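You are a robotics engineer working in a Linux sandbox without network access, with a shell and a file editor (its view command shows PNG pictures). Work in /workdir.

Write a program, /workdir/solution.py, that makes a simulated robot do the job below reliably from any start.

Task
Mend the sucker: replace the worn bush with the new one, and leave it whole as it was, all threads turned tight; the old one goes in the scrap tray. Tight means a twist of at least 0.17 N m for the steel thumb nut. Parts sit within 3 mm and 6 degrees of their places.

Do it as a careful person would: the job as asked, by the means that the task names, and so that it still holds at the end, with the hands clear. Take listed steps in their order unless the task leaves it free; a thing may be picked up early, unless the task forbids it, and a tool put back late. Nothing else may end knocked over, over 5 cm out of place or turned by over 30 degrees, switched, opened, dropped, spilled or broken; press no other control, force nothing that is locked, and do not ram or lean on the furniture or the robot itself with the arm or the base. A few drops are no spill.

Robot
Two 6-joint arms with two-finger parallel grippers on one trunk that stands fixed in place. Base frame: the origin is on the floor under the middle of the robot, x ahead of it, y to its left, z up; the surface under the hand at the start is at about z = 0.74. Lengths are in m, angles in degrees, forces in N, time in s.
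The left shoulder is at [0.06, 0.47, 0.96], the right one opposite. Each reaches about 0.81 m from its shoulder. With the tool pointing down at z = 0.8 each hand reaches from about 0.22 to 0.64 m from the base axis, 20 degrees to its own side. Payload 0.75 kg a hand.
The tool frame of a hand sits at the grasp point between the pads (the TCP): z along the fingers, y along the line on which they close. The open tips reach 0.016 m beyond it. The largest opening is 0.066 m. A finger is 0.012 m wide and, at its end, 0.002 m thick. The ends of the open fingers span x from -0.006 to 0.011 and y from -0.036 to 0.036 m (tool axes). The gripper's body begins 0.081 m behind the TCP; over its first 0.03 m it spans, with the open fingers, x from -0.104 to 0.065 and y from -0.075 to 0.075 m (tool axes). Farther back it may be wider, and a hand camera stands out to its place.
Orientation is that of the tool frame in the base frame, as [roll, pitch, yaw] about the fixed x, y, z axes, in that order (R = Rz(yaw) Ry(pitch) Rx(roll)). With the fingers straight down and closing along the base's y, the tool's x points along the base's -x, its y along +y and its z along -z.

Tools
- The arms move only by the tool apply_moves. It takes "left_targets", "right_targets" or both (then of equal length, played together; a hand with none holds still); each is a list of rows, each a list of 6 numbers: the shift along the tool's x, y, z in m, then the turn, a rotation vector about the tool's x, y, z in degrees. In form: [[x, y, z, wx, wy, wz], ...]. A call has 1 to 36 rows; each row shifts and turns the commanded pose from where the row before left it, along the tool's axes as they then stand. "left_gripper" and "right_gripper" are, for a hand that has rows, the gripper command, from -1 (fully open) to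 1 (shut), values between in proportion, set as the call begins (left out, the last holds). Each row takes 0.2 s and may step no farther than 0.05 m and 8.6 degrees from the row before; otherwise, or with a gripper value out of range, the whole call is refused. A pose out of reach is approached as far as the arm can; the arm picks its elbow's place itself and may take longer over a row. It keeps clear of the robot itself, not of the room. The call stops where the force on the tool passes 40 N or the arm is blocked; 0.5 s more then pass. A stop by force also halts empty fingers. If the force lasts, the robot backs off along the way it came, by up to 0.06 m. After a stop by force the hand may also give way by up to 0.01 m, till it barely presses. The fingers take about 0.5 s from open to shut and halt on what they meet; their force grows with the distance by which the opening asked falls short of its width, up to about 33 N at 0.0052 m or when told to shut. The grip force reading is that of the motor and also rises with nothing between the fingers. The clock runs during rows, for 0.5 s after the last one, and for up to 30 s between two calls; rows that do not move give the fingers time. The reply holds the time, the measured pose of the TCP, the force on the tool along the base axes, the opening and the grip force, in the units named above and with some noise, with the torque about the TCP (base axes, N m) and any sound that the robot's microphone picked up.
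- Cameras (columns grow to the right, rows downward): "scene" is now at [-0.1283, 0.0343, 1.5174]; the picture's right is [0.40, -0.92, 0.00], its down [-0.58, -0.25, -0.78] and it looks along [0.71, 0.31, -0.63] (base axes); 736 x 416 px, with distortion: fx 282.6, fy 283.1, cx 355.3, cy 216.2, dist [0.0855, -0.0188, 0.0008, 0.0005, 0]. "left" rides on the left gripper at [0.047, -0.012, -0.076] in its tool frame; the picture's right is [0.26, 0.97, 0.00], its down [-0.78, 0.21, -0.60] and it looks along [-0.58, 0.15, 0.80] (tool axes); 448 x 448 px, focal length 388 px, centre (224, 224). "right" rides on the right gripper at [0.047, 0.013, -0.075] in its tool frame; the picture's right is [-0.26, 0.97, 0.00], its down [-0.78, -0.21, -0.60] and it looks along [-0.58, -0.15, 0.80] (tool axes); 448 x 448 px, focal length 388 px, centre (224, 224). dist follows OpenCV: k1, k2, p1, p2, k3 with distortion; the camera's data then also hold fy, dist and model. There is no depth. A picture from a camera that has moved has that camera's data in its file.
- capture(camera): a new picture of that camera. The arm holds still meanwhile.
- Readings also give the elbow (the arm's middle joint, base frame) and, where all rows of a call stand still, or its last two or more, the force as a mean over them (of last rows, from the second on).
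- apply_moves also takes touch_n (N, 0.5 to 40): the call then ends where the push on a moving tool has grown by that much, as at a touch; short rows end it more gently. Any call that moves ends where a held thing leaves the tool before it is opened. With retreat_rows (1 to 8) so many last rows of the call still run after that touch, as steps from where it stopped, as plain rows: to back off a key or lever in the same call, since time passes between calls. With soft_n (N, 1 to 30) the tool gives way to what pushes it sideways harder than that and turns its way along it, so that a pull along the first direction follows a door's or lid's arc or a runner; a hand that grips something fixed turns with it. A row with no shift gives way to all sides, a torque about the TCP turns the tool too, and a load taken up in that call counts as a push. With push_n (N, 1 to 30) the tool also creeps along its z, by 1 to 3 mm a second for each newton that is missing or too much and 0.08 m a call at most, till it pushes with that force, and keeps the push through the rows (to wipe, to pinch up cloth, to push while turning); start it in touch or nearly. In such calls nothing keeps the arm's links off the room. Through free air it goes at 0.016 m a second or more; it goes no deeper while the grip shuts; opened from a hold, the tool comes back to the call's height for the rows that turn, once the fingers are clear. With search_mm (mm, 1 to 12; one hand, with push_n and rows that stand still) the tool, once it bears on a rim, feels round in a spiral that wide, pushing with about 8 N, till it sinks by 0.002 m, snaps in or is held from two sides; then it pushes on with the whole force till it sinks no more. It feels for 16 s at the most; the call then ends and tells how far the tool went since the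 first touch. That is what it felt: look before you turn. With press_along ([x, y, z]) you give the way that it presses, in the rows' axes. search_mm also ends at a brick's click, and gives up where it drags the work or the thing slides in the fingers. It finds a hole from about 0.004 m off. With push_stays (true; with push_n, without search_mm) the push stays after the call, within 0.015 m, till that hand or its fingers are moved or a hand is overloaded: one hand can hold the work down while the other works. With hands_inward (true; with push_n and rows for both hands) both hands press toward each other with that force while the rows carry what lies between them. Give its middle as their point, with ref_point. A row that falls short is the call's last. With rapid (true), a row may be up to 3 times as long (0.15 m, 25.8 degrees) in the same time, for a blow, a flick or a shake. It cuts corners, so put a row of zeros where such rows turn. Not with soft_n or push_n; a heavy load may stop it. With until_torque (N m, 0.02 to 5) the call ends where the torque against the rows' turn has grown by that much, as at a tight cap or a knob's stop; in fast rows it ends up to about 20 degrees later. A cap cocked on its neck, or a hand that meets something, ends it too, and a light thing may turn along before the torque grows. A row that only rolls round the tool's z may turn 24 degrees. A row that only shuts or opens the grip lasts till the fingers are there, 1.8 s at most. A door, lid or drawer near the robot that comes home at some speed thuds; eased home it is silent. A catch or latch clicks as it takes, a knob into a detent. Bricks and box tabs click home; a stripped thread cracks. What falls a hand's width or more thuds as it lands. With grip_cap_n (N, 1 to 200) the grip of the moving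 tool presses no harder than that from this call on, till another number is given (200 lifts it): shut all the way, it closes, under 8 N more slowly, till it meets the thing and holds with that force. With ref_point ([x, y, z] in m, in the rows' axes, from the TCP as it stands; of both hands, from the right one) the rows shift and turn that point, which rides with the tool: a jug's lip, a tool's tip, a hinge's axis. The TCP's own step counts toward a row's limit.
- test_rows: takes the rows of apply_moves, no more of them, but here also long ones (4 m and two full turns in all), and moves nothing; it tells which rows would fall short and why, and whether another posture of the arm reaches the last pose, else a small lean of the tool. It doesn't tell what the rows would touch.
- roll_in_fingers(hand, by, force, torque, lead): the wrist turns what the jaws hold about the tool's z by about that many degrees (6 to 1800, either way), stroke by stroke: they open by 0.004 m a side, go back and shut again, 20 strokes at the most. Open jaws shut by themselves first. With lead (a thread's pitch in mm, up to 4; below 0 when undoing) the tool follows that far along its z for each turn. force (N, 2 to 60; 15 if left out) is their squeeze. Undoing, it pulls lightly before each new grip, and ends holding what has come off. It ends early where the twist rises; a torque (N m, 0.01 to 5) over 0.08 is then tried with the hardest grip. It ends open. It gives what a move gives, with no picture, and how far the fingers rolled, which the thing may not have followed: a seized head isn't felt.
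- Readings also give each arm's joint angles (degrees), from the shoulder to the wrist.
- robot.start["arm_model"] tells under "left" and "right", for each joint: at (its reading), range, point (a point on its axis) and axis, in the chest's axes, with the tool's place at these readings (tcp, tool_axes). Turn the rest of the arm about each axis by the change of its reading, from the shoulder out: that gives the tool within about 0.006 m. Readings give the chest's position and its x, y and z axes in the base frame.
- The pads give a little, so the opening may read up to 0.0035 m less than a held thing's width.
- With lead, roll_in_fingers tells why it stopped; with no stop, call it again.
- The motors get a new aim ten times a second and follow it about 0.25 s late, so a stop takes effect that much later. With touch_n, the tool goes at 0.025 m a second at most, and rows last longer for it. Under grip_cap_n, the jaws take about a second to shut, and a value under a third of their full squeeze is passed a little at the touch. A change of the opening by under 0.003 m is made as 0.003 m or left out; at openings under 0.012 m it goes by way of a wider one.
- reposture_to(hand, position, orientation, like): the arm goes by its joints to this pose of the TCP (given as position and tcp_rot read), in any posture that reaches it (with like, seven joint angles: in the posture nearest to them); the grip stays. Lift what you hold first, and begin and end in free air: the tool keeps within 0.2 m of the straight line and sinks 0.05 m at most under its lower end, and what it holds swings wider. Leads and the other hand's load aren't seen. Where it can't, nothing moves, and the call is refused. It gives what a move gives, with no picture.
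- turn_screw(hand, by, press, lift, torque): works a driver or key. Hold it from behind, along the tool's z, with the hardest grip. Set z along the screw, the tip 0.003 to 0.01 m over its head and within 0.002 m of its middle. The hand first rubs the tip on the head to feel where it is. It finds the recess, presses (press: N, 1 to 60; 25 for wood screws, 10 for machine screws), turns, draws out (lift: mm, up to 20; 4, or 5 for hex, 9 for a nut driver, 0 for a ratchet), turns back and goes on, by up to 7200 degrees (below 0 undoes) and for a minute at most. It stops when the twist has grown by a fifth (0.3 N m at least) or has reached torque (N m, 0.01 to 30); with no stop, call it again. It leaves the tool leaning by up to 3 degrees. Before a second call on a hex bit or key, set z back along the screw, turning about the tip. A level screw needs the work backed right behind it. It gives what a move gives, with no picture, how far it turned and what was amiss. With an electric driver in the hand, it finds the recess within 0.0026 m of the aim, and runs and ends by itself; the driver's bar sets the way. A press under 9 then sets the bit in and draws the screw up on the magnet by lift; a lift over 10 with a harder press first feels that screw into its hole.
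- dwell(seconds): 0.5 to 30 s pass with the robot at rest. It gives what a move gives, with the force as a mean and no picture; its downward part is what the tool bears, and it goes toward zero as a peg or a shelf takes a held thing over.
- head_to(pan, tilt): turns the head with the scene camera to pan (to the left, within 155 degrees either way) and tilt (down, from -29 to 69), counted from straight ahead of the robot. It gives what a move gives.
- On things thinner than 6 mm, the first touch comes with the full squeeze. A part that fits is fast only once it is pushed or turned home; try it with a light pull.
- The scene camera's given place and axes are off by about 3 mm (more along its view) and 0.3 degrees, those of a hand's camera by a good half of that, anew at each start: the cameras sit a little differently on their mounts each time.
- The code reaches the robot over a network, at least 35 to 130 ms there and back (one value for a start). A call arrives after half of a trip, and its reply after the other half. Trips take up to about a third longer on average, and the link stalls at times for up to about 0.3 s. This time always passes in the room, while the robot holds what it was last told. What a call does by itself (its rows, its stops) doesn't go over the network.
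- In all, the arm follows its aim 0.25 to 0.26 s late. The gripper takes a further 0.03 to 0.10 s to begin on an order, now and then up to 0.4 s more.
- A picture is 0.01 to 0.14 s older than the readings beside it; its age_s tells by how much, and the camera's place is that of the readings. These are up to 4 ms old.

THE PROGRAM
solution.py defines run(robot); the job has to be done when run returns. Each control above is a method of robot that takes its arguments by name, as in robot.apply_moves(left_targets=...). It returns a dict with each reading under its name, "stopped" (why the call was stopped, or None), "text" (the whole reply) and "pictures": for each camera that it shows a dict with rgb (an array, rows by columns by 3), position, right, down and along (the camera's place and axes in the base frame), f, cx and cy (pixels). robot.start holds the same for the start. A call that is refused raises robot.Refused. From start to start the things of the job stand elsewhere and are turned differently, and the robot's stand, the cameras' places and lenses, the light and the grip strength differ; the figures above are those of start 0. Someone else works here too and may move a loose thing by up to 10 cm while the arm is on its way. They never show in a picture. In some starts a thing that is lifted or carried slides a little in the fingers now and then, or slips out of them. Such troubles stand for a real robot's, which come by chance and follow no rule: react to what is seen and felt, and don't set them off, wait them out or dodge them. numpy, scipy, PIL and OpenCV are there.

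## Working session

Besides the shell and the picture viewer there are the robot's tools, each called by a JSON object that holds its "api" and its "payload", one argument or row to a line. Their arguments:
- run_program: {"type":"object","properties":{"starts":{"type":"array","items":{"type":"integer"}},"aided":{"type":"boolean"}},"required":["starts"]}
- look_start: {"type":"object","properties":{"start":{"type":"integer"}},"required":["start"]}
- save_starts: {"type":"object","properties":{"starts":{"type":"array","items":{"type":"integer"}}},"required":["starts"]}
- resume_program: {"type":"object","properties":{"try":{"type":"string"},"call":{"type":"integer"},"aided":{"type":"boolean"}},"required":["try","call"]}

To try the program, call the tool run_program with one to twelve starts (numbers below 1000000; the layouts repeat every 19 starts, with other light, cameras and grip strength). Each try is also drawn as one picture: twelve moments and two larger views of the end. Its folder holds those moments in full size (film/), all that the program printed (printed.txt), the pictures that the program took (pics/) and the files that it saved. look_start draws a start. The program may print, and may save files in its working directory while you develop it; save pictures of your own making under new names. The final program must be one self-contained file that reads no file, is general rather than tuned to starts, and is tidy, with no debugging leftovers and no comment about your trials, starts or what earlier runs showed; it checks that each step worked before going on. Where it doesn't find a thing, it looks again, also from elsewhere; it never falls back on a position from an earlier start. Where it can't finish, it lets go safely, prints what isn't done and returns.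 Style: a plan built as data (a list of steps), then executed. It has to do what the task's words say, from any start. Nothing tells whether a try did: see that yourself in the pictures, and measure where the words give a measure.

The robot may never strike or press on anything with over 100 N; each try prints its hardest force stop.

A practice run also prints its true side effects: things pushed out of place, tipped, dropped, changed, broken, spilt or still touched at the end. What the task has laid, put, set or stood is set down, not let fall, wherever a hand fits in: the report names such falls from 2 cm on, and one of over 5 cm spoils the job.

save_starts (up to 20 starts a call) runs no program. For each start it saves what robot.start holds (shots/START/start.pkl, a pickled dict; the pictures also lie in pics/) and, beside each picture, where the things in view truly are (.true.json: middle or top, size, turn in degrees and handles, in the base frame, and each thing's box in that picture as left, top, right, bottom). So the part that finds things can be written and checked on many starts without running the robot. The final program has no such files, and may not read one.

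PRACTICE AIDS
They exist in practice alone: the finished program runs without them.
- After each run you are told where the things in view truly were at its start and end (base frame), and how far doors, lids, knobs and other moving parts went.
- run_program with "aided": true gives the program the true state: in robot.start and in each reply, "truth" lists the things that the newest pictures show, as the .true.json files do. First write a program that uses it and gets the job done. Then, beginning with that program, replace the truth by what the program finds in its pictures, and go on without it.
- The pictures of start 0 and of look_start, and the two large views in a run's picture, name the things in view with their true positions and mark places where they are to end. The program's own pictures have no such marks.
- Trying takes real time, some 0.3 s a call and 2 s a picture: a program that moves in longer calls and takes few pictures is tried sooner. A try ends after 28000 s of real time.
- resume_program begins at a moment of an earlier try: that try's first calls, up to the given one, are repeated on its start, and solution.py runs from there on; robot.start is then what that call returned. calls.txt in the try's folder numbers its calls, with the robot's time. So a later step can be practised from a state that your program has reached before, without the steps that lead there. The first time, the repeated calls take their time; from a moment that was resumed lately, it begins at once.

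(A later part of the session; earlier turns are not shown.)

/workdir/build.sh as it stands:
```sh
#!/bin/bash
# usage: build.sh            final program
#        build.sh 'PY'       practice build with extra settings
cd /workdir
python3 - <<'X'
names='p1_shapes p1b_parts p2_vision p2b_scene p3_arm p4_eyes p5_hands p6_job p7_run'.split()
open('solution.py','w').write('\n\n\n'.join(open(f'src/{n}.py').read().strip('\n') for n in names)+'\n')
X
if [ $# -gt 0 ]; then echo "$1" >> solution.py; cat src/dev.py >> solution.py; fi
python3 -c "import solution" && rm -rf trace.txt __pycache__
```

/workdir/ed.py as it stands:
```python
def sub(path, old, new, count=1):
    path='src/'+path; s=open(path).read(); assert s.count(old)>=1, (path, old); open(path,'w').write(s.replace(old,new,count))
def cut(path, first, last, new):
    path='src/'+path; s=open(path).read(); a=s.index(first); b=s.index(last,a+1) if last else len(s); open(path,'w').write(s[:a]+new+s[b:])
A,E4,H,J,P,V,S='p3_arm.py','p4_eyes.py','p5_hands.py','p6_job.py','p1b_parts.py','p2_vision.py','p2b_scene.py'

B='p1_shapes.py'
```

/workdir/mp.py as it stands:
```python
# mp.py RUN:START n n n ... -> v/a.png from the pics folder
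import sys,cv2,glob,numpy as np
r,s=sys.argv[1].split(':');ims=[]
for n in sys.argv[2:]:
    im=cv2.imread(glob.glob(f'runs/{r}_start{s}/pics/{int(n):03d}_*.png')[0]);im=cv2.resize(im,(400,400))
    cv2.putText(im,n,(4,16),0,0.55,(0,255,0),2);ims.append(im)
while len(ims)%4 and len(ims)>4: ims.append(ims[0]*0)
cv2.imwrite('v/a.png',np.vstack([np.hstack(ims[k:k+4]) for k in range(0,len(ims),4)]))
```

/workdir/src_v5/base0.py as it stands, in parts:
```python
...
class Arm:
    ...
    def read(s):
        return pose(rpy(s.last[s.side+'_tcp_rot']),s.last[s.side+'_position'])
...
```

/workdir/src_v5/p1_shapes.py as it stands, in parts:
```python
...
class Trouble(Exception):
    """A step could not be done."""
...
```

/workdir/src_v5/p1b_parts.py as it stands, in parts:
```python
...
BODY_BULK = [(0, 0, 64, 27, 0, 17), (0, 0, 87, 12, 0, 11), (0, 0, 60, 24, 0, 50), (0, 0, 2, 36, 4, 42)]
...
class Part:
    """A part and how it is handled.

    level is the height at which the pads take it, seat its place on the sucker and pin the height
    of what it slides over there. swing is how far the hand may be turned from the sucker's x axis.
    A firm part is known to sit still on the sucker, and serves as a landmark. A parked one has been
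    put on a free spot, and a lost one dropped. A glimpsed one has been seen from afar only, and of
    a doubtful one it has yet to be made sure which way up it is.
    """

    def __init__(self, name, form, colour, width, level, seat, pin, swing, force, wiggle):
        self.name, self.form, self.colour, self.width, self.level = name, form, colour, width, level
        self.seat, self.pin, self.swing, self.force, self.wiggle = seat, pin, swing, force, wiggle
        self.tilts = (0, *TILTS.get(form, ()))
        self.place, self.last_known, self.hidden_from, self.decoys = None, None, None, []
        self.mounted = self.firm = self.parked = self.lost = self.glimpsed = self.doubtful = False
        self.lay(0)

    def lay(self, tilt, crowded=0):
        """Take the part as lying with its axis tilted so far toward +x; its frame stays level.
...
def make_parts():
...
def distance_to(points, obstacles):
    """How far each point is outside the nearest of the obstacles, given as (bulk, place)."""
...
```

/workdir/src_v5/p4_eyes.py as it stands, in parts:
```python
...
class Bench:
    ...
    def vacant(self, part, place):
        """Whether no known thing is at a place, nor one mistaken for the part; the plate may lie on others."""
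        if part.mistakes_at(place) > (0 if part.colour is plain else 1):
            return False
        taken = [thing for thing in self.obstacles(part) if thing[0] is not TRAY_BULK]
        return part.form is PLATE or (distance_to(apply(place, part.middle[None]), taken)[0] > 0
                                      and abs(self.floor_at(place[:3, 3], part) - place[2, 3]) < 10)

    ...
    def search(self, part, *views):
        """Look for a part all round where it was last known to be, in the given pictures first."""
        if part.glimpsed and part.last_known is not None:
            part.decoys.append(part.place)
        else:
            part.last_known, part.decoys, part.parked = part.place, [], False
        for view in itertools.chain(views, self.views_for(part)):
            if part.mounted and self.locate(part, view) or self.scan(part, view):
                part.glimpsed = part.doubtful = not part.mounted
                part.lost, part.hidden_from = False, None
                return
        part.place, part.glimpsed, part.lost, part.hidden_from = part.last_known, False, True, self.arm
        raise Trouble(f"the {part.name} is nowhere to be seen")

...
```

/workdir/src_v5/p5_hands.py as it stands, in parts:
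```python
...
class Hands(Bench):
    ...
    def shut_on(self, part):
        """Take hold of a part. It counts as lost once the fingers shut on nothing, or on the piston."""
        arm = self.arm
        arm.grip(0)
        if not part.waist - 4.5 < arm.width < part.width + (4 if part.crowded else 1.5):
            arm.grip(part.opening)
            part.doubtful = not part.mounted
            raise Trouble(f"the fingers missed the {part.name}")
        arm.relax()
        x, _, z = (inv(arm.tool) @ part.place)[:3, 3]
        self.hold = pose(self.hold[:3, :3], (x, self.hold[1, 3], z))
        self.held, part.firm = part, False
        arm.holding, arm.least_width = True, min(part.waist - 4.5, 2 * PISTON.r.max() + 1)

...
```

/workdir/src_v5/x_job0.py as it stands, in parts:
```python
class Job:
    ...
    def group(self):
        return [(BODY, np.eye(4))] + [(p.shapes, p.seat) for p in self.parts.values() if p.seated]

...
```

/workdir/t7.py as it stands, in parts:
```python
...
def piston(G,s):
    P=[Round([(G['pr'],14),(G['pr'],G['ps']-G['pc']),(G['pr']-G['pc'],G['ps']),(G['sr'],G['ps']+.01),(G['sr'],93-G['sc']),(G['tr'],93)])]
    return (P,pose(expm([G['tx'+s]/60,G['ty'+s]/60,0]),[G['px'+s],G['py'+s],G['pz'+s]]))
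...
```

View /workdir/v/a.png

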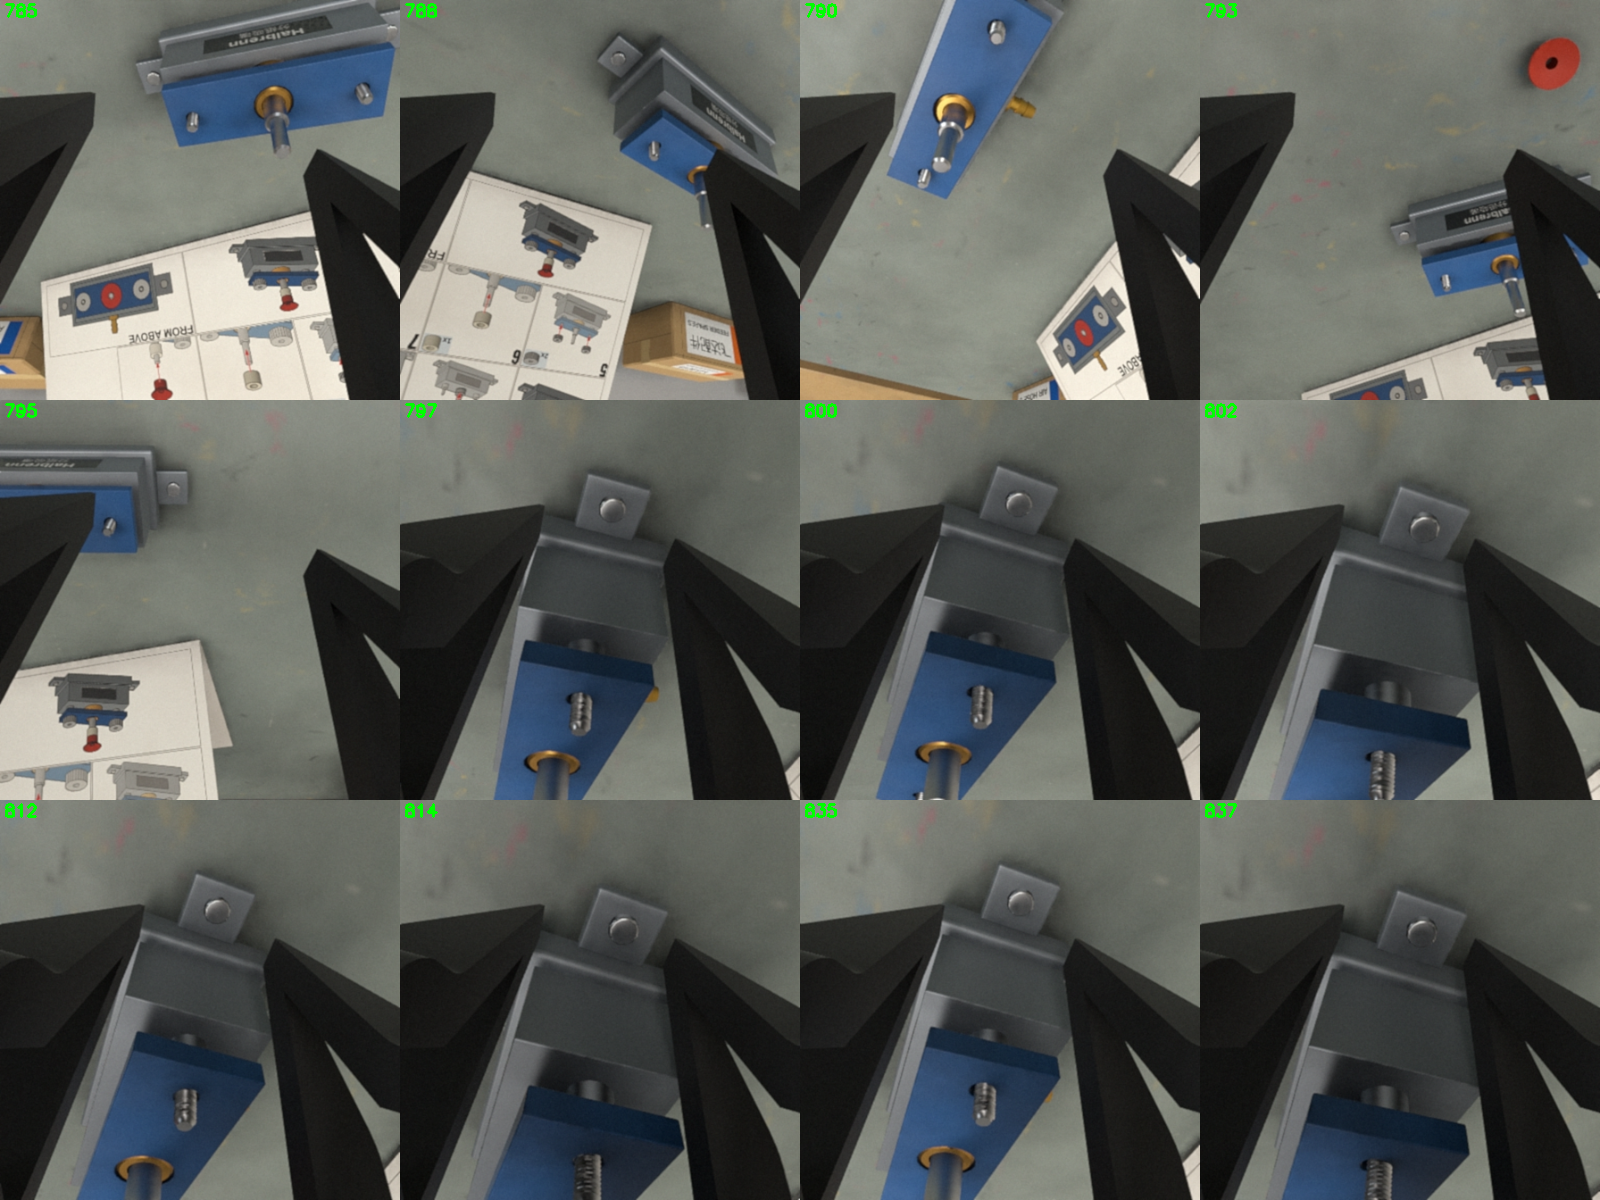

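```bash
cd /workdir && cat > t55.py <<'X'
import glob,re
for f in sorted(glob.glob('runs/0[4-9]*/trace.txt')):
    L=open(f).read().split('\n')
    if any('!! DROP' in l for l in L): continue
    step=''
    for i,l in enumerate(L):
        if '#####' in l: step=l.split('#####')[1]
        if 'STEP RAISED the part has left' in l:
            mv=[x for x in L[max(0,i-12):i] if re.match(r' *\d+ +\. foot',x)]
            pos=re.search(r'foot (\[.*?\])',mv[-1]).group(1) if mv else ''
            nx=[x for x in L[i:i+200] if re.search(r'< (scan|locate) .* True',x) and 'piston' not in x]
            s=re.sub(' +',' ',nx[0]) if nx else ''
            print(f.split('/')[1],step.strip(),re.sub(' +',' ',pos),'->',re.sub(r'mid \[.*?\]','',s.split('<')[-1])[:110])
X
python3 t55.py; python3 mp.py 093:293 $(ls runs/093_start293/pics | grep png | cut -c1-4 | tr -d _ | awk '$1+0>400 && $1+0<560' | sort -n | head -12 | sed 's/^0*//' | tr '\n' ' ')
```

```text
051_start53 take_off plate [ 3.4 3.3 114.4] ->  locate plate True 0.87/229 foot [ 0.1 -0.6 61. ]  tilt 0.4 | true [0. 0.] foot 60 tilt 0
051_start53 screw_on second nut [-124.7 -136.3 16.4] ->  scan second nut True 0.83/115 foot [-125.4 -138.5 -0.7]  tilt 0.1 | true [-126. -139.] foot 0 tilt 0 yaw -71
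051_start53 screw_on first nut [ -65.9 -174.5 76.1] ->  scan first nut True 0.87/115 foot [ -65.1 -175.4 -1.1]  tilt 0.1 | true [ -65. -175.] foot 0 tilt 0 yaw -71
055_start104 put_on plate [-252.9 41.6 117.3] ->  scan plate True 0.90/300 foot [-256.7 43.4 -1.6]  tilt 0.4 | true [-257. 45.] foot 0 tilt 0
055_start108 scrap worn bush [ 0.9 1.8 128. ] ->  locate worn bush True 0.74/205 foot [ 0.3 -0.2 38. ]  tilt 0.9 | true [1. 0.] foot 38 tilt 0
055_start108 screw_on first nut [ -97. -147.2 139.5] ->  scan first nut True REST -180 0.74/155 foot [ -59.6 -152. -1.1]  tilt 0.2 | true [-102. -159.] foot 15 tilt 1
055_start108 screw_on first nut [ -73. -196.6 144.8] ->  scan first nut True REST -180 0.72/153 foot [ -43.8 -185.2 -0.7]  tilt 0.1 | true [ -44. -186.] foot 0 tilt 1
055_start124 screw_on first nut [-38.8 4. 85.9] ->  locate first nut True 0.72/112 foot [-45.3 0.7 73.4]  tilt 1.1 | true [-45. 0.] foot 74 tilt 0 yaw -174
055_start135 take_off plate [ 0.2 -0.1 119.8] ->  locate plate True 0.74/256 foot [ 0.2 0.5 60.3]  tilt 0.2 | true [0. 0.] foot 60 tilt 0
055_start156 unscrew second nut [-10.8 -2.2 137.5] ->  scan second nut True 0.69/103 foot [19.6 2.7 68.1]  tilt 0.3 | true [19. 3.] foot 68 tilt 0 yaw -42
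055_start156 screw_on first nut [ -66.2 -178.7 115. ] ->  scan first nut True REST -90 0.93/75 foot [-49.1 59.2 1.8]  tilt 0.1 | true [45. 0.] foot 68 tilt 0 yaw -46
056_start138 take_off plate [-152.1 -43.1 149.3] ->  scan plate True 0.94/299 foot [-149.7 -28.2 -0.6]  tilt 0.5 
056_start200 put_on new bush [ -50.4 -196.1 22.2] ->  scan new bush True 0.74/251 foot [ -48.9 -197.2 -1.3]  tilt 0.3 
056_start200 put_on plate [-236. -118.9 9.1] ->  scan plate True 0.92/300 foot [-248.7 -115.9 -0.4]  tilt 0.4 
060_start215 screw_on first nut [-124.7 -143.8 15.6] ->  scan first nut True 0.67/115 foot [-125.7 -143.1 -1.3]  tilt 0.2 
060_start217 take_off plate [ 6.4 1.1 84.4] ->  locate plate True 0.88/244 foot [-0.1 0.6 60.7]  tilt 0.3 
060_start217 screw_on second nut [ -38.3 -161.2 81.7] ->  scan second nut True 0.82/115 foot [ -39.9 -163.9 -0.9]  tilt 0.2 
060_start217 screw_on first nut [-130.6 -144.3 81.5] ->  scan first nut True 0.77/114 foot [-155.4 -121.1 -0.4]  tilt 0.2 
060_start222 put_on plate [-225.5 -112.3 109.1] ->  scan plate True 0.92/300 foot [-224.3 -113.2 -1. ]  tilt 0.5 
065_start231 scrap worn bush [ -9.4 -304. 117.8] ->  scan worn bush True REST -180 0.79/253 foot [ 15.1 -308.4 -1.7]  tilt 0.4 | true [ 16. -310.] foot 0 tilt 180
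082_start253 scrap worn bush [ 173.3 -114.9 149.8] ->  scan worn bush True REST -132 0.73/263 foot [ 200.1 -283.5 -1.5]  tilt 0.5 
082_start255 unscrew second nut [48.4 9. 98.7] ->  locate second nut True 0.64/112 foot [46.3 0.8 71.6]  tilt 1.4 
082_start258 scrap worn bush [ 52.4 -25.7 141.6] ->  scan worn bush True REST 67 0.39/204 foot [ -1.6 -21.9 49.5]  tilt 0.9 
083_start262 scrap worn bush [ 1.5 1.3 120. ] ->  locate worn bush True 0.69/206 foot [ 0.2 0. 39.4]  tilt 0.2 
083_start263 put_on plate [ 66.5 -193.7 145.7] ->  scan plate True 0.80/300 foot [ 59.3 -208.6 -0.6]  tilt 0.7 
083_start264 unscrew first nut [-44. 1.7 130.8] ->  scan first nut True REST 90 0.93/56 foot [40.1 67.8 0.1]  tilt 0.9 
083_start264 scrap worn bush [ 1.9 3.3 68.3] ->  locate worn bush True 0.48/209 foot [ 1.3 3. 48.5]  tilt 3.2 
083_start267 scrap worn bush [ -0.2 0.1 117.7] ->  scan worn bush True REST 67 0.58/235 foot [24.3 3.4 49.5]  tilt 1.5 
085_start267 scrap worn bush [ 5. 3.3 55.8] ->  locate worn bush True 0.76/207 foot [-0.3 -0. 38.1]  tilt 1.8 
087_start269 unscrew second nut [50.3 8.1 98.6] ->  locate second nut True 0.69/112 foot [46.4 0.6 71.9]  tilt 0.9 
087_start269 put_on new bush [-115.1 37.9 79.6] ->  scan new bush True REST -90 0.73/269 foot [-92.6 10.4 -2.1]  tilt 0.2 
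087_start269 screw_on first nut [-47.8 -0.2 137.9] ->  scan first nut True REST -180 0.74/153 foot [-149.4 12.4 -0.9]  tilt 0.0 
087_start269 screw_on first nut [-117. -181.1 96.1] ->  scan first nut True REST -180 0.68/153 foot [-140.9 -120.1 0. ]  tilt 0.1 
087_start271 unscrew second nut [49.1 2.8 91.3] ->  scan second nut True 0.85/113 foot [117.5 2.6 -0.6]  tilt 0.2 
087_start278 unscrew first nut [ -58.9 -145.5 143.3] ->  scan first nut True REST 90 0.74/135 foot [ -88.6 -138.9 -0.1]  tilt 0.1 
```

View /workdir/v/a.png

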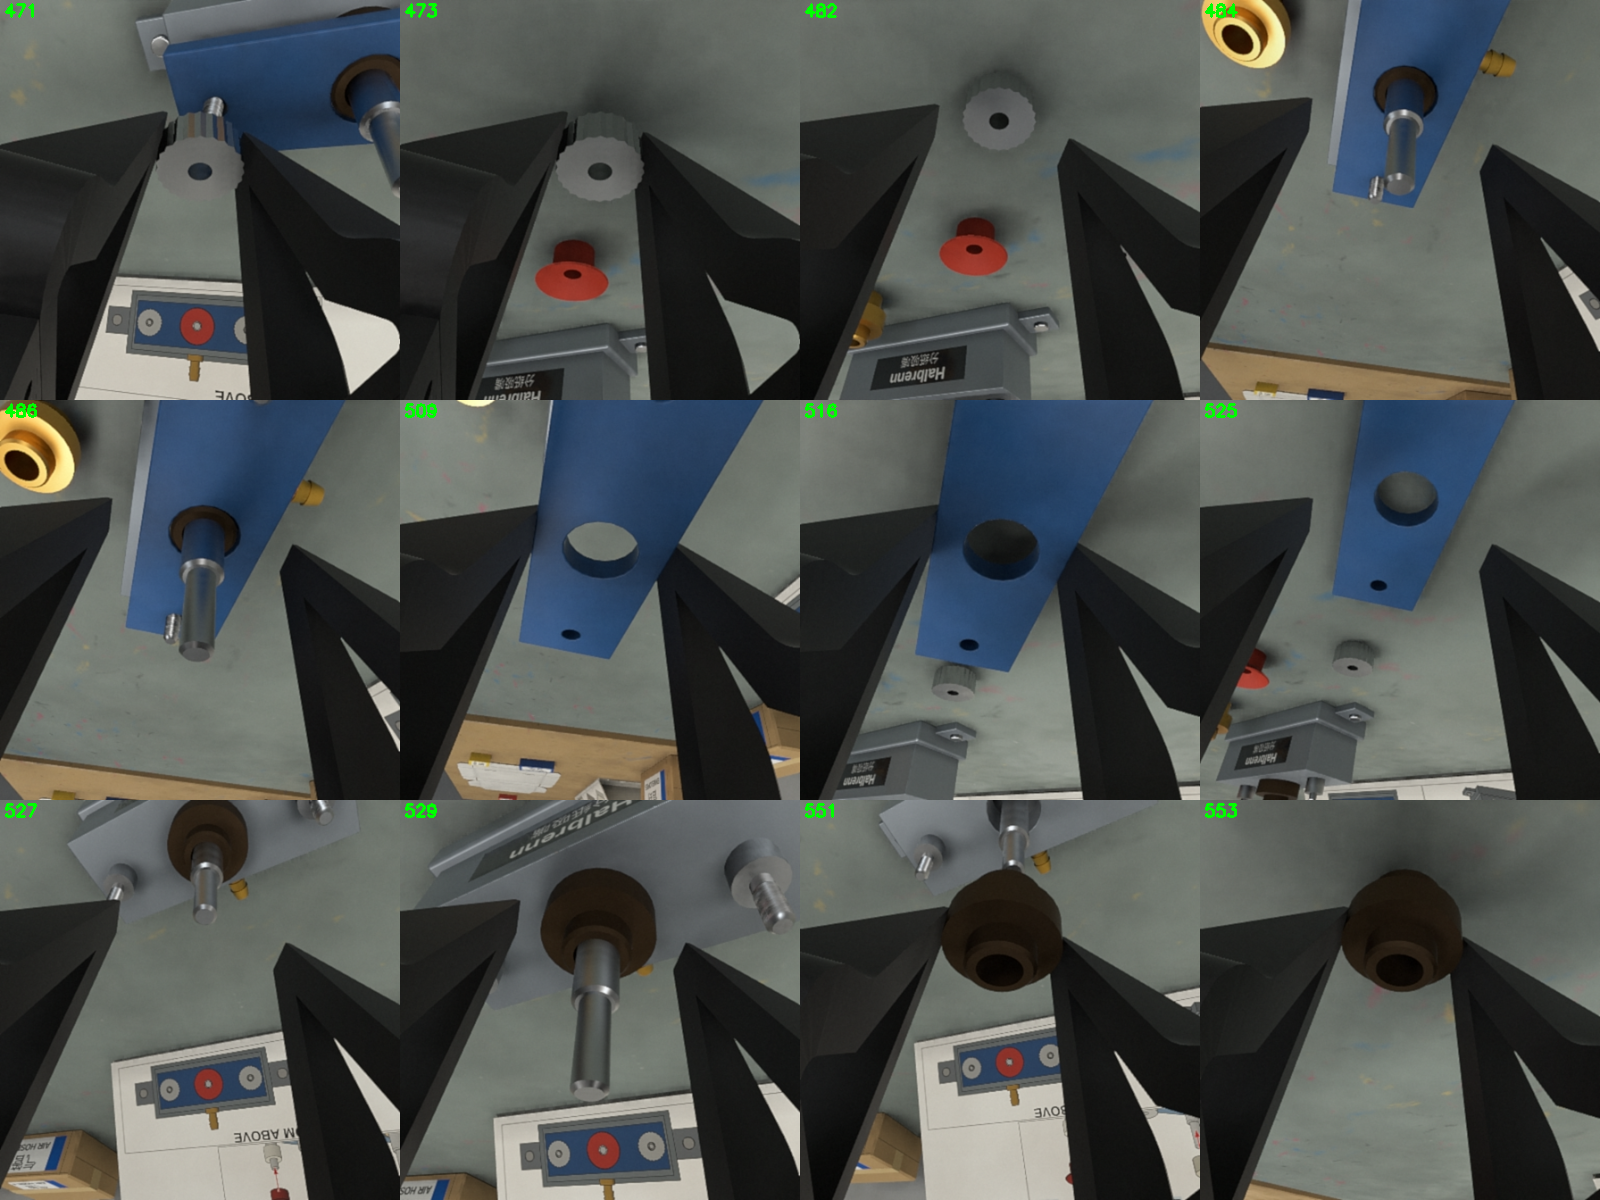

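```bash
cd /workdir && for f in $(grep -l "fingers missed" runs/0[5-9]*/printed.txt); do echo "$(echo $f | cut -d/ -f2): $(grep -o "missed the.*" $f | sort | uniq -c | tr -s ' ' | tr '\n' ';') $(grep -c 'Not done' $f)"; done; cat t28.py; cat dl.py; cat src/p2b_scene.py
```

```text
063_start232:  1 missed the plate; 0
063_start234:  4 missed the plate; 1
066_start234:  1 missed the plate; 1
067_start232:  1 missed the plate; 1
068_start234:  1 missed the plate; 0
070_start202:  1 missed the first nut; 1
070_start204:  1 missed the ring; 1
070_start210:  4 missed the ring; 1
079_start206:  1 missed the plate; 0
080_start236:  1 missed the piston; 1
086_start0:  5 missed the new bush; 1
086_start1:  5 missed the new bush; 1
086_start2:  5 missed the new bush; 1
086_start3:  2 missed the ring; 1
086_start6:  3 missed the new bush; 1 missed the ring; 1
090_start286:  2 missed the first nut; 1
090_start288:  1 missed the piston; 0
093_start298:  4 missed the second nut; 1
# offline scans on logged pictures: t28.py RUN:START name from to
import sys,pickle,glob,time,re
from dl import load,picture
exec(''.join(open(f'src/{n}.py').read() for n in 'p1_shapes p1b_parts p2_vision p2b_scene p3_arm p4_eyes p5_hands p6_job'.split()))
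class R: pass
def state(D,n):
    r=R();r.start=D['start'];J=Job(r);m=max((m for m in D['marks'].values() if m['n']<=n),key=lambda m:m['n'])
    if m['job']['sucker'] is None: m=D['marks'][1]
    for k in ('sucker','tray','room'): setattr(J,k,m['job'][k])
    for k,d in m['parts'].items(): J.parts[k].place=d['place'];J.parts[k].lay(d['tilt'])
    return J,m
def view_of(D,n):
    f=[f for f in D['fits'] if f['n']==n][-1]
    v=View(picture(D,n));v.hidden=np.unpackbits(f['hidden']).reshape(448,448);v.camera=f['camera'];return v
def test(run,names,every=1):
    D=load(run);r,s=run.split(':');seen=set();res=[]
    truth={n:x.get('truth') for n,_,_,x in D['log']}
    for l in open(f'runs/{r}_start{s}/trace.txt'):
        m=re.match(r' *(\d+) +< scan (.*?) (True|False)',l)
        if not m or m[1] in seen or not re.search(names,m[2]): continue
        seen.add(m[1]);n=int(m[1]);J,mk=state(D,n);p=J.parts[m[2]];v=view_of(D,n)
        T=[t for t in truth[n] or [] if 'centre' in t and p.name.split()[-1] in t['name'] and ('bush' not in p.name or p.name==t['name']) and t['centre'][2]>.7]
        W=J.sucker@inv(D['true_sucker'])
        T=[(apply(W,1000*np.array(t['centre'])),t['tilt']) for t in T]
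        T=[t for t in T if v.unblocked(apply(inv(v.camera),t[0][None]),J.solids(v,p))[0]]
        if not T and len(seen)%every: continue
        p.place=J.sucker;t=time.time();ok=J.scan(p,v);t=time.time()-t
        if ok:
            c=apply(p.place,p.middle);good=[x for x in T if level_distance(x[0],c)<10]
            res.append(f"{n}:{p.name[:3]}:"+(('ok' if abs(abs(p.tilt)-good[0][1])<15 or p.form is RING and abs(abs(p.tilt)%180-good[0][1]%180)<15 else f'TILT{p.tilt}/{good[0][1]}') if good else f'FALSE{np.round(apply(inv(J.sucker),c)[:2]).astype(int).tolist()}'))
        else: res.append(f"{n}:MISS" if T else '-')
    print(run,f'{t:.1f}s' if res else '',*res,flush=True)
if __name__=='__main__':
    for run in sys.argv[3:]: test(run,sys.argv[1],int(sys.argv[2]))
import pickle,sys,glob
exec(open('src/p1_shapes.py').read());exec(open('src/p1b_parts.py').read());exec(open('src/p2_vision.py').read());exec(open('src/p2b_scene.py').read());exec(open('src/p3_arm.py').read())
np.set_printoptions(suppress=True,linewidth=200,precision=2)
def load(run):
    d=glob.glob('runs/%s_start%s'%tuple((run+':*').split(':')[:2]))[0];D=pickle.load(open(d+'/log.pkl','rb'))
    if 'pics' not in D: D['pics']=[p for f in sorted(glob.glob(d+'/pics*.pkl')) for p in pickle.load(open(f,'rb'))];D['fits']=pickle.load(open(d+'/fits.pkl','rb'))
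    return D
def extra(reply): return ' | '.join(l for l in reply['text'].split('\n') if not l.startswith(('left_','right_','chest','head','clock','left joints','right joints')))
def rd(r,s='left'): return pose(Rotation.from_euler('xyz',r[s+'_tcp_rot'],degrees=True).as_matrix(),1000*np.array(r[s+'_position']))
def dump(run,a,b):
    D=load(run);c=rd(D['start']);ch=Chain(D['start'],'left')
    for n,name,kw,r in D['log']:
        c0=c
        for row in kw.get('left_targets',[]): c=c@pose(expm(np.radians(row[3:])),1000*np.array(row[:3]))
        if a<=n<=b and 'left_position' in r:
            q=ch.inverse(rd(r),np.radians(r['left_joint angles'])[JOINTS])
            print(n,name[:5],len(kw.get('left_targets',[])),'dcmd',np.round(c[:3,3]-c0[:3,3],1),'read',rd(r)[:3,3],'lag',np.round(np.degrees(q-ch.inverse(c,q)),1),'F',r['left_ft_force'],r['left_gripper_width'],extra(r)[:150])
def picture(D,n):
    p=[p for k,c,p in D['pics'] if k==n][0]
    return {**p,'rgb':cv2.imdecode(p['rgb'],1)}


# ---------------------------------------------------------------- the scene camera

class Scene:
    """One picture of the scene camera, resampled as maps of level planes."""

    CELL = 3.0
    GRID = np.stack(np.meshgrid(np.arange(120, 900, CELL), np.arange(-450, 700, CELL), indexing="ij"), -1)

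    def __init__(self, picture):
        self.rgb, self.camera = balanced(picture["rgb"]), camera_pose(picture)
        self.lens = np.array([[picture["f"], 0, picture["cx"] - 0.5],
                              [0, picture.get("fy", picture["f"]), picture["cy"] - 0.5], [0, 0, 1]])
        self.distortion = np.array(picture.get("dist", np.zeros(5)), float)

    def colours(self, points):
        """The colours seen at a two-dimensional array of points."""
        seen = apply(inv(self.camera), points.reshape(-1, 3))
        pixels = cv2.projectPoints(seen, np.zeros(3), np.zeros(3), self.lens, self.distortion)[0]
        pixels = pixels.reshape(*points.shape[:2], 2).astype(np.float32)
        return cv2.remap(self.rgb, pixels[..., 0], pixels[..., 1], cv2.INTER_LINEAR)

    def plane(self, height):
        return self.colours(np.dstack([self.GRID, np.full(self.GRID.shape[:2], TABLE + height)]))

    def patches(self, colour, height, least, most):
        """The points of each patch of a colour whose area on a plane lies between two bounds."""
        count, labels, stats, _ = cv2.connectedComponentsWithStats(colour(self.plane(height)).astype(np.uint8))
        return [self.GRID[labels == k] for k in range(1, count) if least < stats[k, 4] * self.CELL ** 2 < most]

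    def suckers(self):
        """Likely poses of the sucker, the best first: a red cup over a blue plate."""
        plate = np.array([(x, y, z) for x in range(-56, 57, 8) for y, z in ((-19, 63), (-15, 68), (15, 68))], float)
        beside = np.array([(x, y, 66) for x in range(-56, 57, 16) for y in (-32, 30)] +
                          [(x, y, 66) for x in (-68, 68) for y in range(-16, 17, 8)], float)
        found = []
        for cup in self.patches(red, 112, 300, 2500):
            places = [yawed(yaw, [*cup.mean(0) + (x, y), TABLE])
                      for yaw in range(-180, 0, 2) for x in (-6, -3, 0, 3, 6) for y in (-6, -3, 0, 3, 6)]
            inner, outer = (np.clip(-sum(ratios(self.colours(np.array([apply(p, points) for p in places])))), 0, 1)
                            for points in (plate, beside))
            merit = inner.mean(1) - outer.mean(1)
            found.append((merit.max(), places[merit.argmax()]))
        return [place for merit, place in sorted(found, key=lambda pair: -pair[0]) if merit > 0.1]

    def trays(self):
        """Places of red patches of the scrap tray's size, the largest first."""
        patches = sorted(self.patches(red, 14, 6000, 25000), key=len, reverse=True)
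        middles = [cv2.minAreaRect(patch.astype(np.float32))[0] for patch in patches]
        return [shift(x, y, TABLE) for x, y in middles]

    def places(self, colour, least, most):
        """Places of small things of a colour on the bench."""
        return [shift(*patch.mean(0), TABLE) for patch in self.patches(colour, 20, least, most)]

    def room(self):
        """For each cell of the grid, how far the bare bench reaches round it."""
        logs = np.log(cv2.medianBlur(self.plane(0), 5).astype(np.float32) + 8)
        smooth = np.linalg.norm([cv2.Sobel(logs, cv2.CV_32F, *d) / 8 for d in ((1, 0), (0, 1))], axis=(0, 3)) < 0.045
        _, labels = cv2.connectedComponents(smooth.astype(np.uint8), connectivity=4)
        ahead = (np.abs(self.GRID - [400, 150]) < [130, 250]).all(2) & smooth
        bench = labels == np.bincount(labels[ahead], minlength=1).argmax()
        _, labels, stats, _ = cv2.connectedComponentsWithStats((~bench).astype(np.uint8))
        bench |= stats[labels, 4] < 30
        return cv2.distanceTransform(np.pad(bench, 1).astype(np.uint8), cv2.DIST_L2, 5)[1:-1, 1:-1] * self.CELL
```

```bash
cd /workdir && python3 - <<'X'
from ed import *
sub(H,'''        """Take hold of a part. It counts as lost once the fingers shut on nothing, or on the piston."""
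''','''        """Take hold of a part. It counts as lost once the fingers shut on nothing, or on the piston.

        What the fingers miss twice over on the bench is taken for something else.
        """
''')
sub(H,'''            part.doubtful = not part.mounted
            raise Trouble(f"the fingers missed''','''            part.lost = part.glimpsed = part.missed
            part.doubtful = part.missed = not (part.mounted or part.lost)
            raise Trouble(f"the fingers missed''')
sub(H,'''        self.held, part.firm = part, False
''','''        self.held, part.firm, part.missed = part, False, False
''')
sub(P,'''    put on a free spot, and a lost one dropped. A glimpsed one has been seen from afar only, and of
    a doubtful one it has yet to be made sure which way up it is.
''','''    put on a free spot, a lost one dropped and a missed one gripped in vain. A glimpsed one has been
    seen from afar only, and of a doubtful one it has yet to be made sure which way up it is.
''')
sub(P,'self.lost = self.glimpsed = self.doubtful = False','self.lost = self.missed = self.glimpsed = self.doubtful = False')
sub(E4,'taken)[0] > 0\n','taken)[0] > 2\n')
X
grep -n "vacant" src/p*.py; cat > t56.py <<'X'
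# how near the middles of truly found parts came to the bulk of other things
import glob,re,pickle
from t28 import *
import t28
for f in sorted(glob.glob('runs/0[5-8]*/trace.txt')):
    for l in open(f):
        m=re.match(r' *(\d+) +< scan (.*?) True (?:REST (\S+))? .*?foot \[(.*?)\] mid \[(.*?)\].*?(\| true \[(.*?)\] foot (\S+))?( tilt \S+.*)?$',l)
        if not m or m[2]=='plate': continue
        p=make_parts()[m[2]];p.lay(int(m[3] or 0));foot=np.array(m[4].split(),float);mid=np.r_[np.array(m[5].split(),float),foot[2]+p.middle[2]]
        d=distance_to(mid[None],[(BODY_BULK,np.eye(4))])[0]
        if d<5: print(f.split('/')[1],round(d,1),re.sub(' +',' ',l.strip())[:140])
X
python3 t56.py | head -50
```

```text
src/p4_eyes.py:183:    def vacant(self, part, place):
src/p4_eyes.py:212:        places = (place for merit, place in found if merit > 0.5 and self.vacant(part, place))
src/p4_eyes.py:228:            if found and found.count > 50 and self.vacant(part, view.camera @ found.frame):
src/p4_eyes.py:267:        hints = [hint[:3, 3] for hint in hints if self.may_lie_at(hint[:3, 3]) and self.vacant(part, hint)]
070_start202 1.2 958 < scan first nut True REST 90 0.48/134 foot [-79.4 -1.6 0.4] mid [-79.5 -1.6] tilt 0.4 | true [45. 0.] foot 68 tilt 0 yaw -54
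070_start202 1.6 960 < scan first nut True REST 90 0.49/135 foot [-77.4 -3.9 0.8] mid [-77.4 -4. ] tilt 0.8 | true [45. 0.] foot 68 tilt 0 yaw -54
070_start202 1.9 962 < scan first nut True REST -90 0.50/133 foot [-77.5 -6.9 1.1] mid [-77.5 -7.2] tilt 1.2 | true [45. 0.] foot 68 tilt 0 yaw -54
070_start202 2.4 965 < scan first nut True REST 90 0.46/132 foot [-77.6 -4.8 1.6] mid [-77.6 -5. ] tilt 1.1 | true [45. 0.] foot 68 tilt 0 yaw -54
070_start202 2.2 967 < scan first nut True REST 90 0.50/131 foot [-77.6 -4.7 1.4] mid [-77.6 -4.9] tilt 0.7 | true [45. 0.] foot 68 tilt 0 yaw -54
070_start202 0.6 1143 < scan first nut True REST -90 0.45/129 foot [-86.6 -7.5 -0.2] mid [-86.6 -7.5] tilt 0.0 | true [45. 0.] foot 68 tilt 0 yaw -54
070_start202 1.1 1399 < scan first nut True REST -90 0.76/67 foot [74.1 6.5 0.3] mid [74.1 6.4] tilt 0.1 | true [45. 0.] foot 68 tilt 0 yaw -54
070_start203 0.8 704 < scan second nut True REST -90 0.52/122 foot [-71.9 0.3 -0. ] mid [-72.1 0.3] tilt 0.9 | true [-267. -243.] foot -4 tilt 90 yaw -52
070_start203 4.1 885 < scan second nut True REST -90 0.77/59 foot [-75.5 -16.1 -1. ] mid [-75.5 -16.1] tilt 0.1 | true [-107. -84.] foot 0 tilt 0 yaw -52
070_start203 0.2 897 < scan second nut True REST 90 0.75/53 foot [74.6 1.5 -0.6] mid [74.5 1.5] tilt 0.3 | true [-107. -84.] foot 0 tilt 0 yaw -52
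070_start203 1.8 981 < scan second nut True REST 90 0.54/116 foot [85.2 -5.3 1. ] mid [85.1 -5.3] tilt 0.4 | true [-267. -243.] foot -4 tilt 90 yaw -52
070_start203 0.4 1523 < scan first nut True REST 90 0.48/143 foot [-82.7 -2.5 -0.4] mid [-82.8 -2.5] tilt 0.3 | true [45. 0.] foot 68 tilt 0 yaw 120
070_start204 0.3 68 < scan ring True REST -90 0.98/52 foot [-42.2 -27.4 0. ] mid [-42.2 -27.3] tilt 0.0
070_start204 0.6 894 < scan ring True REST -90 0.97/53 foot [-41.5 -27.6 0.4] mid [-41.5 -27.6] tilt 0.1 | true [-331. 95.] foot -3 tilt 90
070_start209 1.9 285 < scan first nut True REST -90 0.94/59 foot [88.7 -5. 0.1] mid [88.7 -5. ] tilt 0.0 | true [45. 0.] foot 69 tilt 0 yaw 16
070_start209 1.0 315 < scan first nut True REST -90 0.64/80 foot [-77.2 3.8 0.2] mid [-77.2 3.9] tilt 0.2 | true [45. 0.] foot 69 tilt 0 yaw 16
070_start210 0.2 921 < scan first nut True REST 90 0.73/106 foot [-73.2 -4.3 -0.6] mid [-73.2 -4.5] tilt 0.9 | true [45. 0.] foot 68 tilt 0 yaw 134
070_start210 0.1 932 < scan first nut True REST 90 0.52/153 foot [-83.8 -2.2 -0.7] mid [-83.8 -2.2] tilt 0.0 | true [45. 0.] foot 68 tilt 0 yaw 134
070_start210 0.2 944 < scan first nut True REST 90 0.50/150 foot [-83.2 -2.2 -0.6] mid [-83.3 -2.2] tilt 0.4 | true [45. 0.] foot 68 tilt 0 yaw 134
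075_start204 0.6 921 < scan ring True REST -90 0.98/53 foot [-41.5 -27.6 0.3] mid [-41.5 -27.6] tilt 0.1
075_start204 0.5 940 < scan ring True REST -90 0.98/52 foot [-41.8 -27.4 0.6] mid [-41.8 -27.5] tilt 0.0
075_start204 1.7 1143 < scan ring True REST -90 0.94/55 foot [84.3 13.7 -0.8] mid [84.3 13.7] tilt 0.1
075_start204 0.7 1152 < scan ring True REST -90 0.97/53 foot [-41.5 -27.6 0. ] mid [-41.5 -27.7] tilt 0.0
075_start204 0.2 1166 < scan ring True REST -90 0.82/76 foot [-42.4 -27.2 0. ] mid [-42.4 -27.2] tilt 0.0
075_start204 0.7 1374 < scan ring True REST -90 0.97/52 foot [-41.2 -27.7 0. ] mid [-41.2 -27.7] tilt 0.1
075_start204 1.4 1559 < scan ring True REST -90 0.82/62 foot [85.2 13.5 -0.3] mid [85.2 13.4] tilt 0.3
083_start264 0.5 774 < scan first nut True REST 90 0.81/75 foot [-82.9 -1.9 -0.3] mid [-83. -1.9] tilt 0.5
086_start3 3.2 391 < scan ring True REST -90 0.95/53 foot [90.2 10.7 -0.2] mid [90.2 10.7] tilt 0.1
086_start3 3.9 681 < scan ring True REST -90 0.67/106 foot [ 67.9 -22.3 -0.2] mid [ 67.9 -22.3] tilt 0.3 | true [-37. 38.] foot 0 tilt 90
088_start32 1.4 824 < scan second nut True REST -90 0.90/65 foot [79.1 -7. 0.6] mid [79.2 -7. ] tilt 0.6 | true [ 16. -38.] foot -3 tilt 90 yaw -79
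```

```bash
cd /workdir && python3 - <<'X'
from ed import *
sub(E4,'taken)[0] > 2\n','taken)[0] > 3.5\n')
X
./build.sh && cp solution.py final_v5.py && awk 'length>120' solution.py | wc -l && diff final_v4.py final_v5.py
```

```text
0
294,295c294,295
<     put on a free spot, and a lost one dropped. A glimpsed one has been seen from afar only, and of
<     a doubtful one it has yet to be made sure which way up it is.
---
>     put on a free spot, a lost one dropped and a missed one gripped in vain. A glimpsed one has been
>     seen from afar only, and of a doubtful one it has yet to be made sure which way up it is.
303c303
<         self.mounted = self.firm = self.parked = self.lost = self.glimpsed = self.doubtful = False
---
>         self.mounted = self.firm = self.parked = self.lost = self.missed = self.glimpsed = self.doubtful = False
1274c1274
<         return part.form is PLATE or (distance_to(apply(place, part.middle[None]), taken)[0] > 0
---
>         return part.form is PLATE or (distance_to(apply(place, part.middle[None]), taken)[0] > 3.5
1546c1546,1549
<         """Take hold of a part. It counts as lost once the fingers shut on nothing, or on the piston."""
---
>         """Take hold of a part. It counts as lost once the fingers shut on nothing, or on the piston.
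> 
>         What the fingers miss twice over on the bench is taken for something else.
>         """
1551c1554,1555
<             part.doubtful = not part.mounted
---
>             part.lost = part.glimpsed = part.missed
>             part.doubtful = part.missed = not (part.mounted or part.lost)
1556c1560
<         self.held, part.firm = part, False
---
>         self.held, part.firm, part.missed = part, False, False
```

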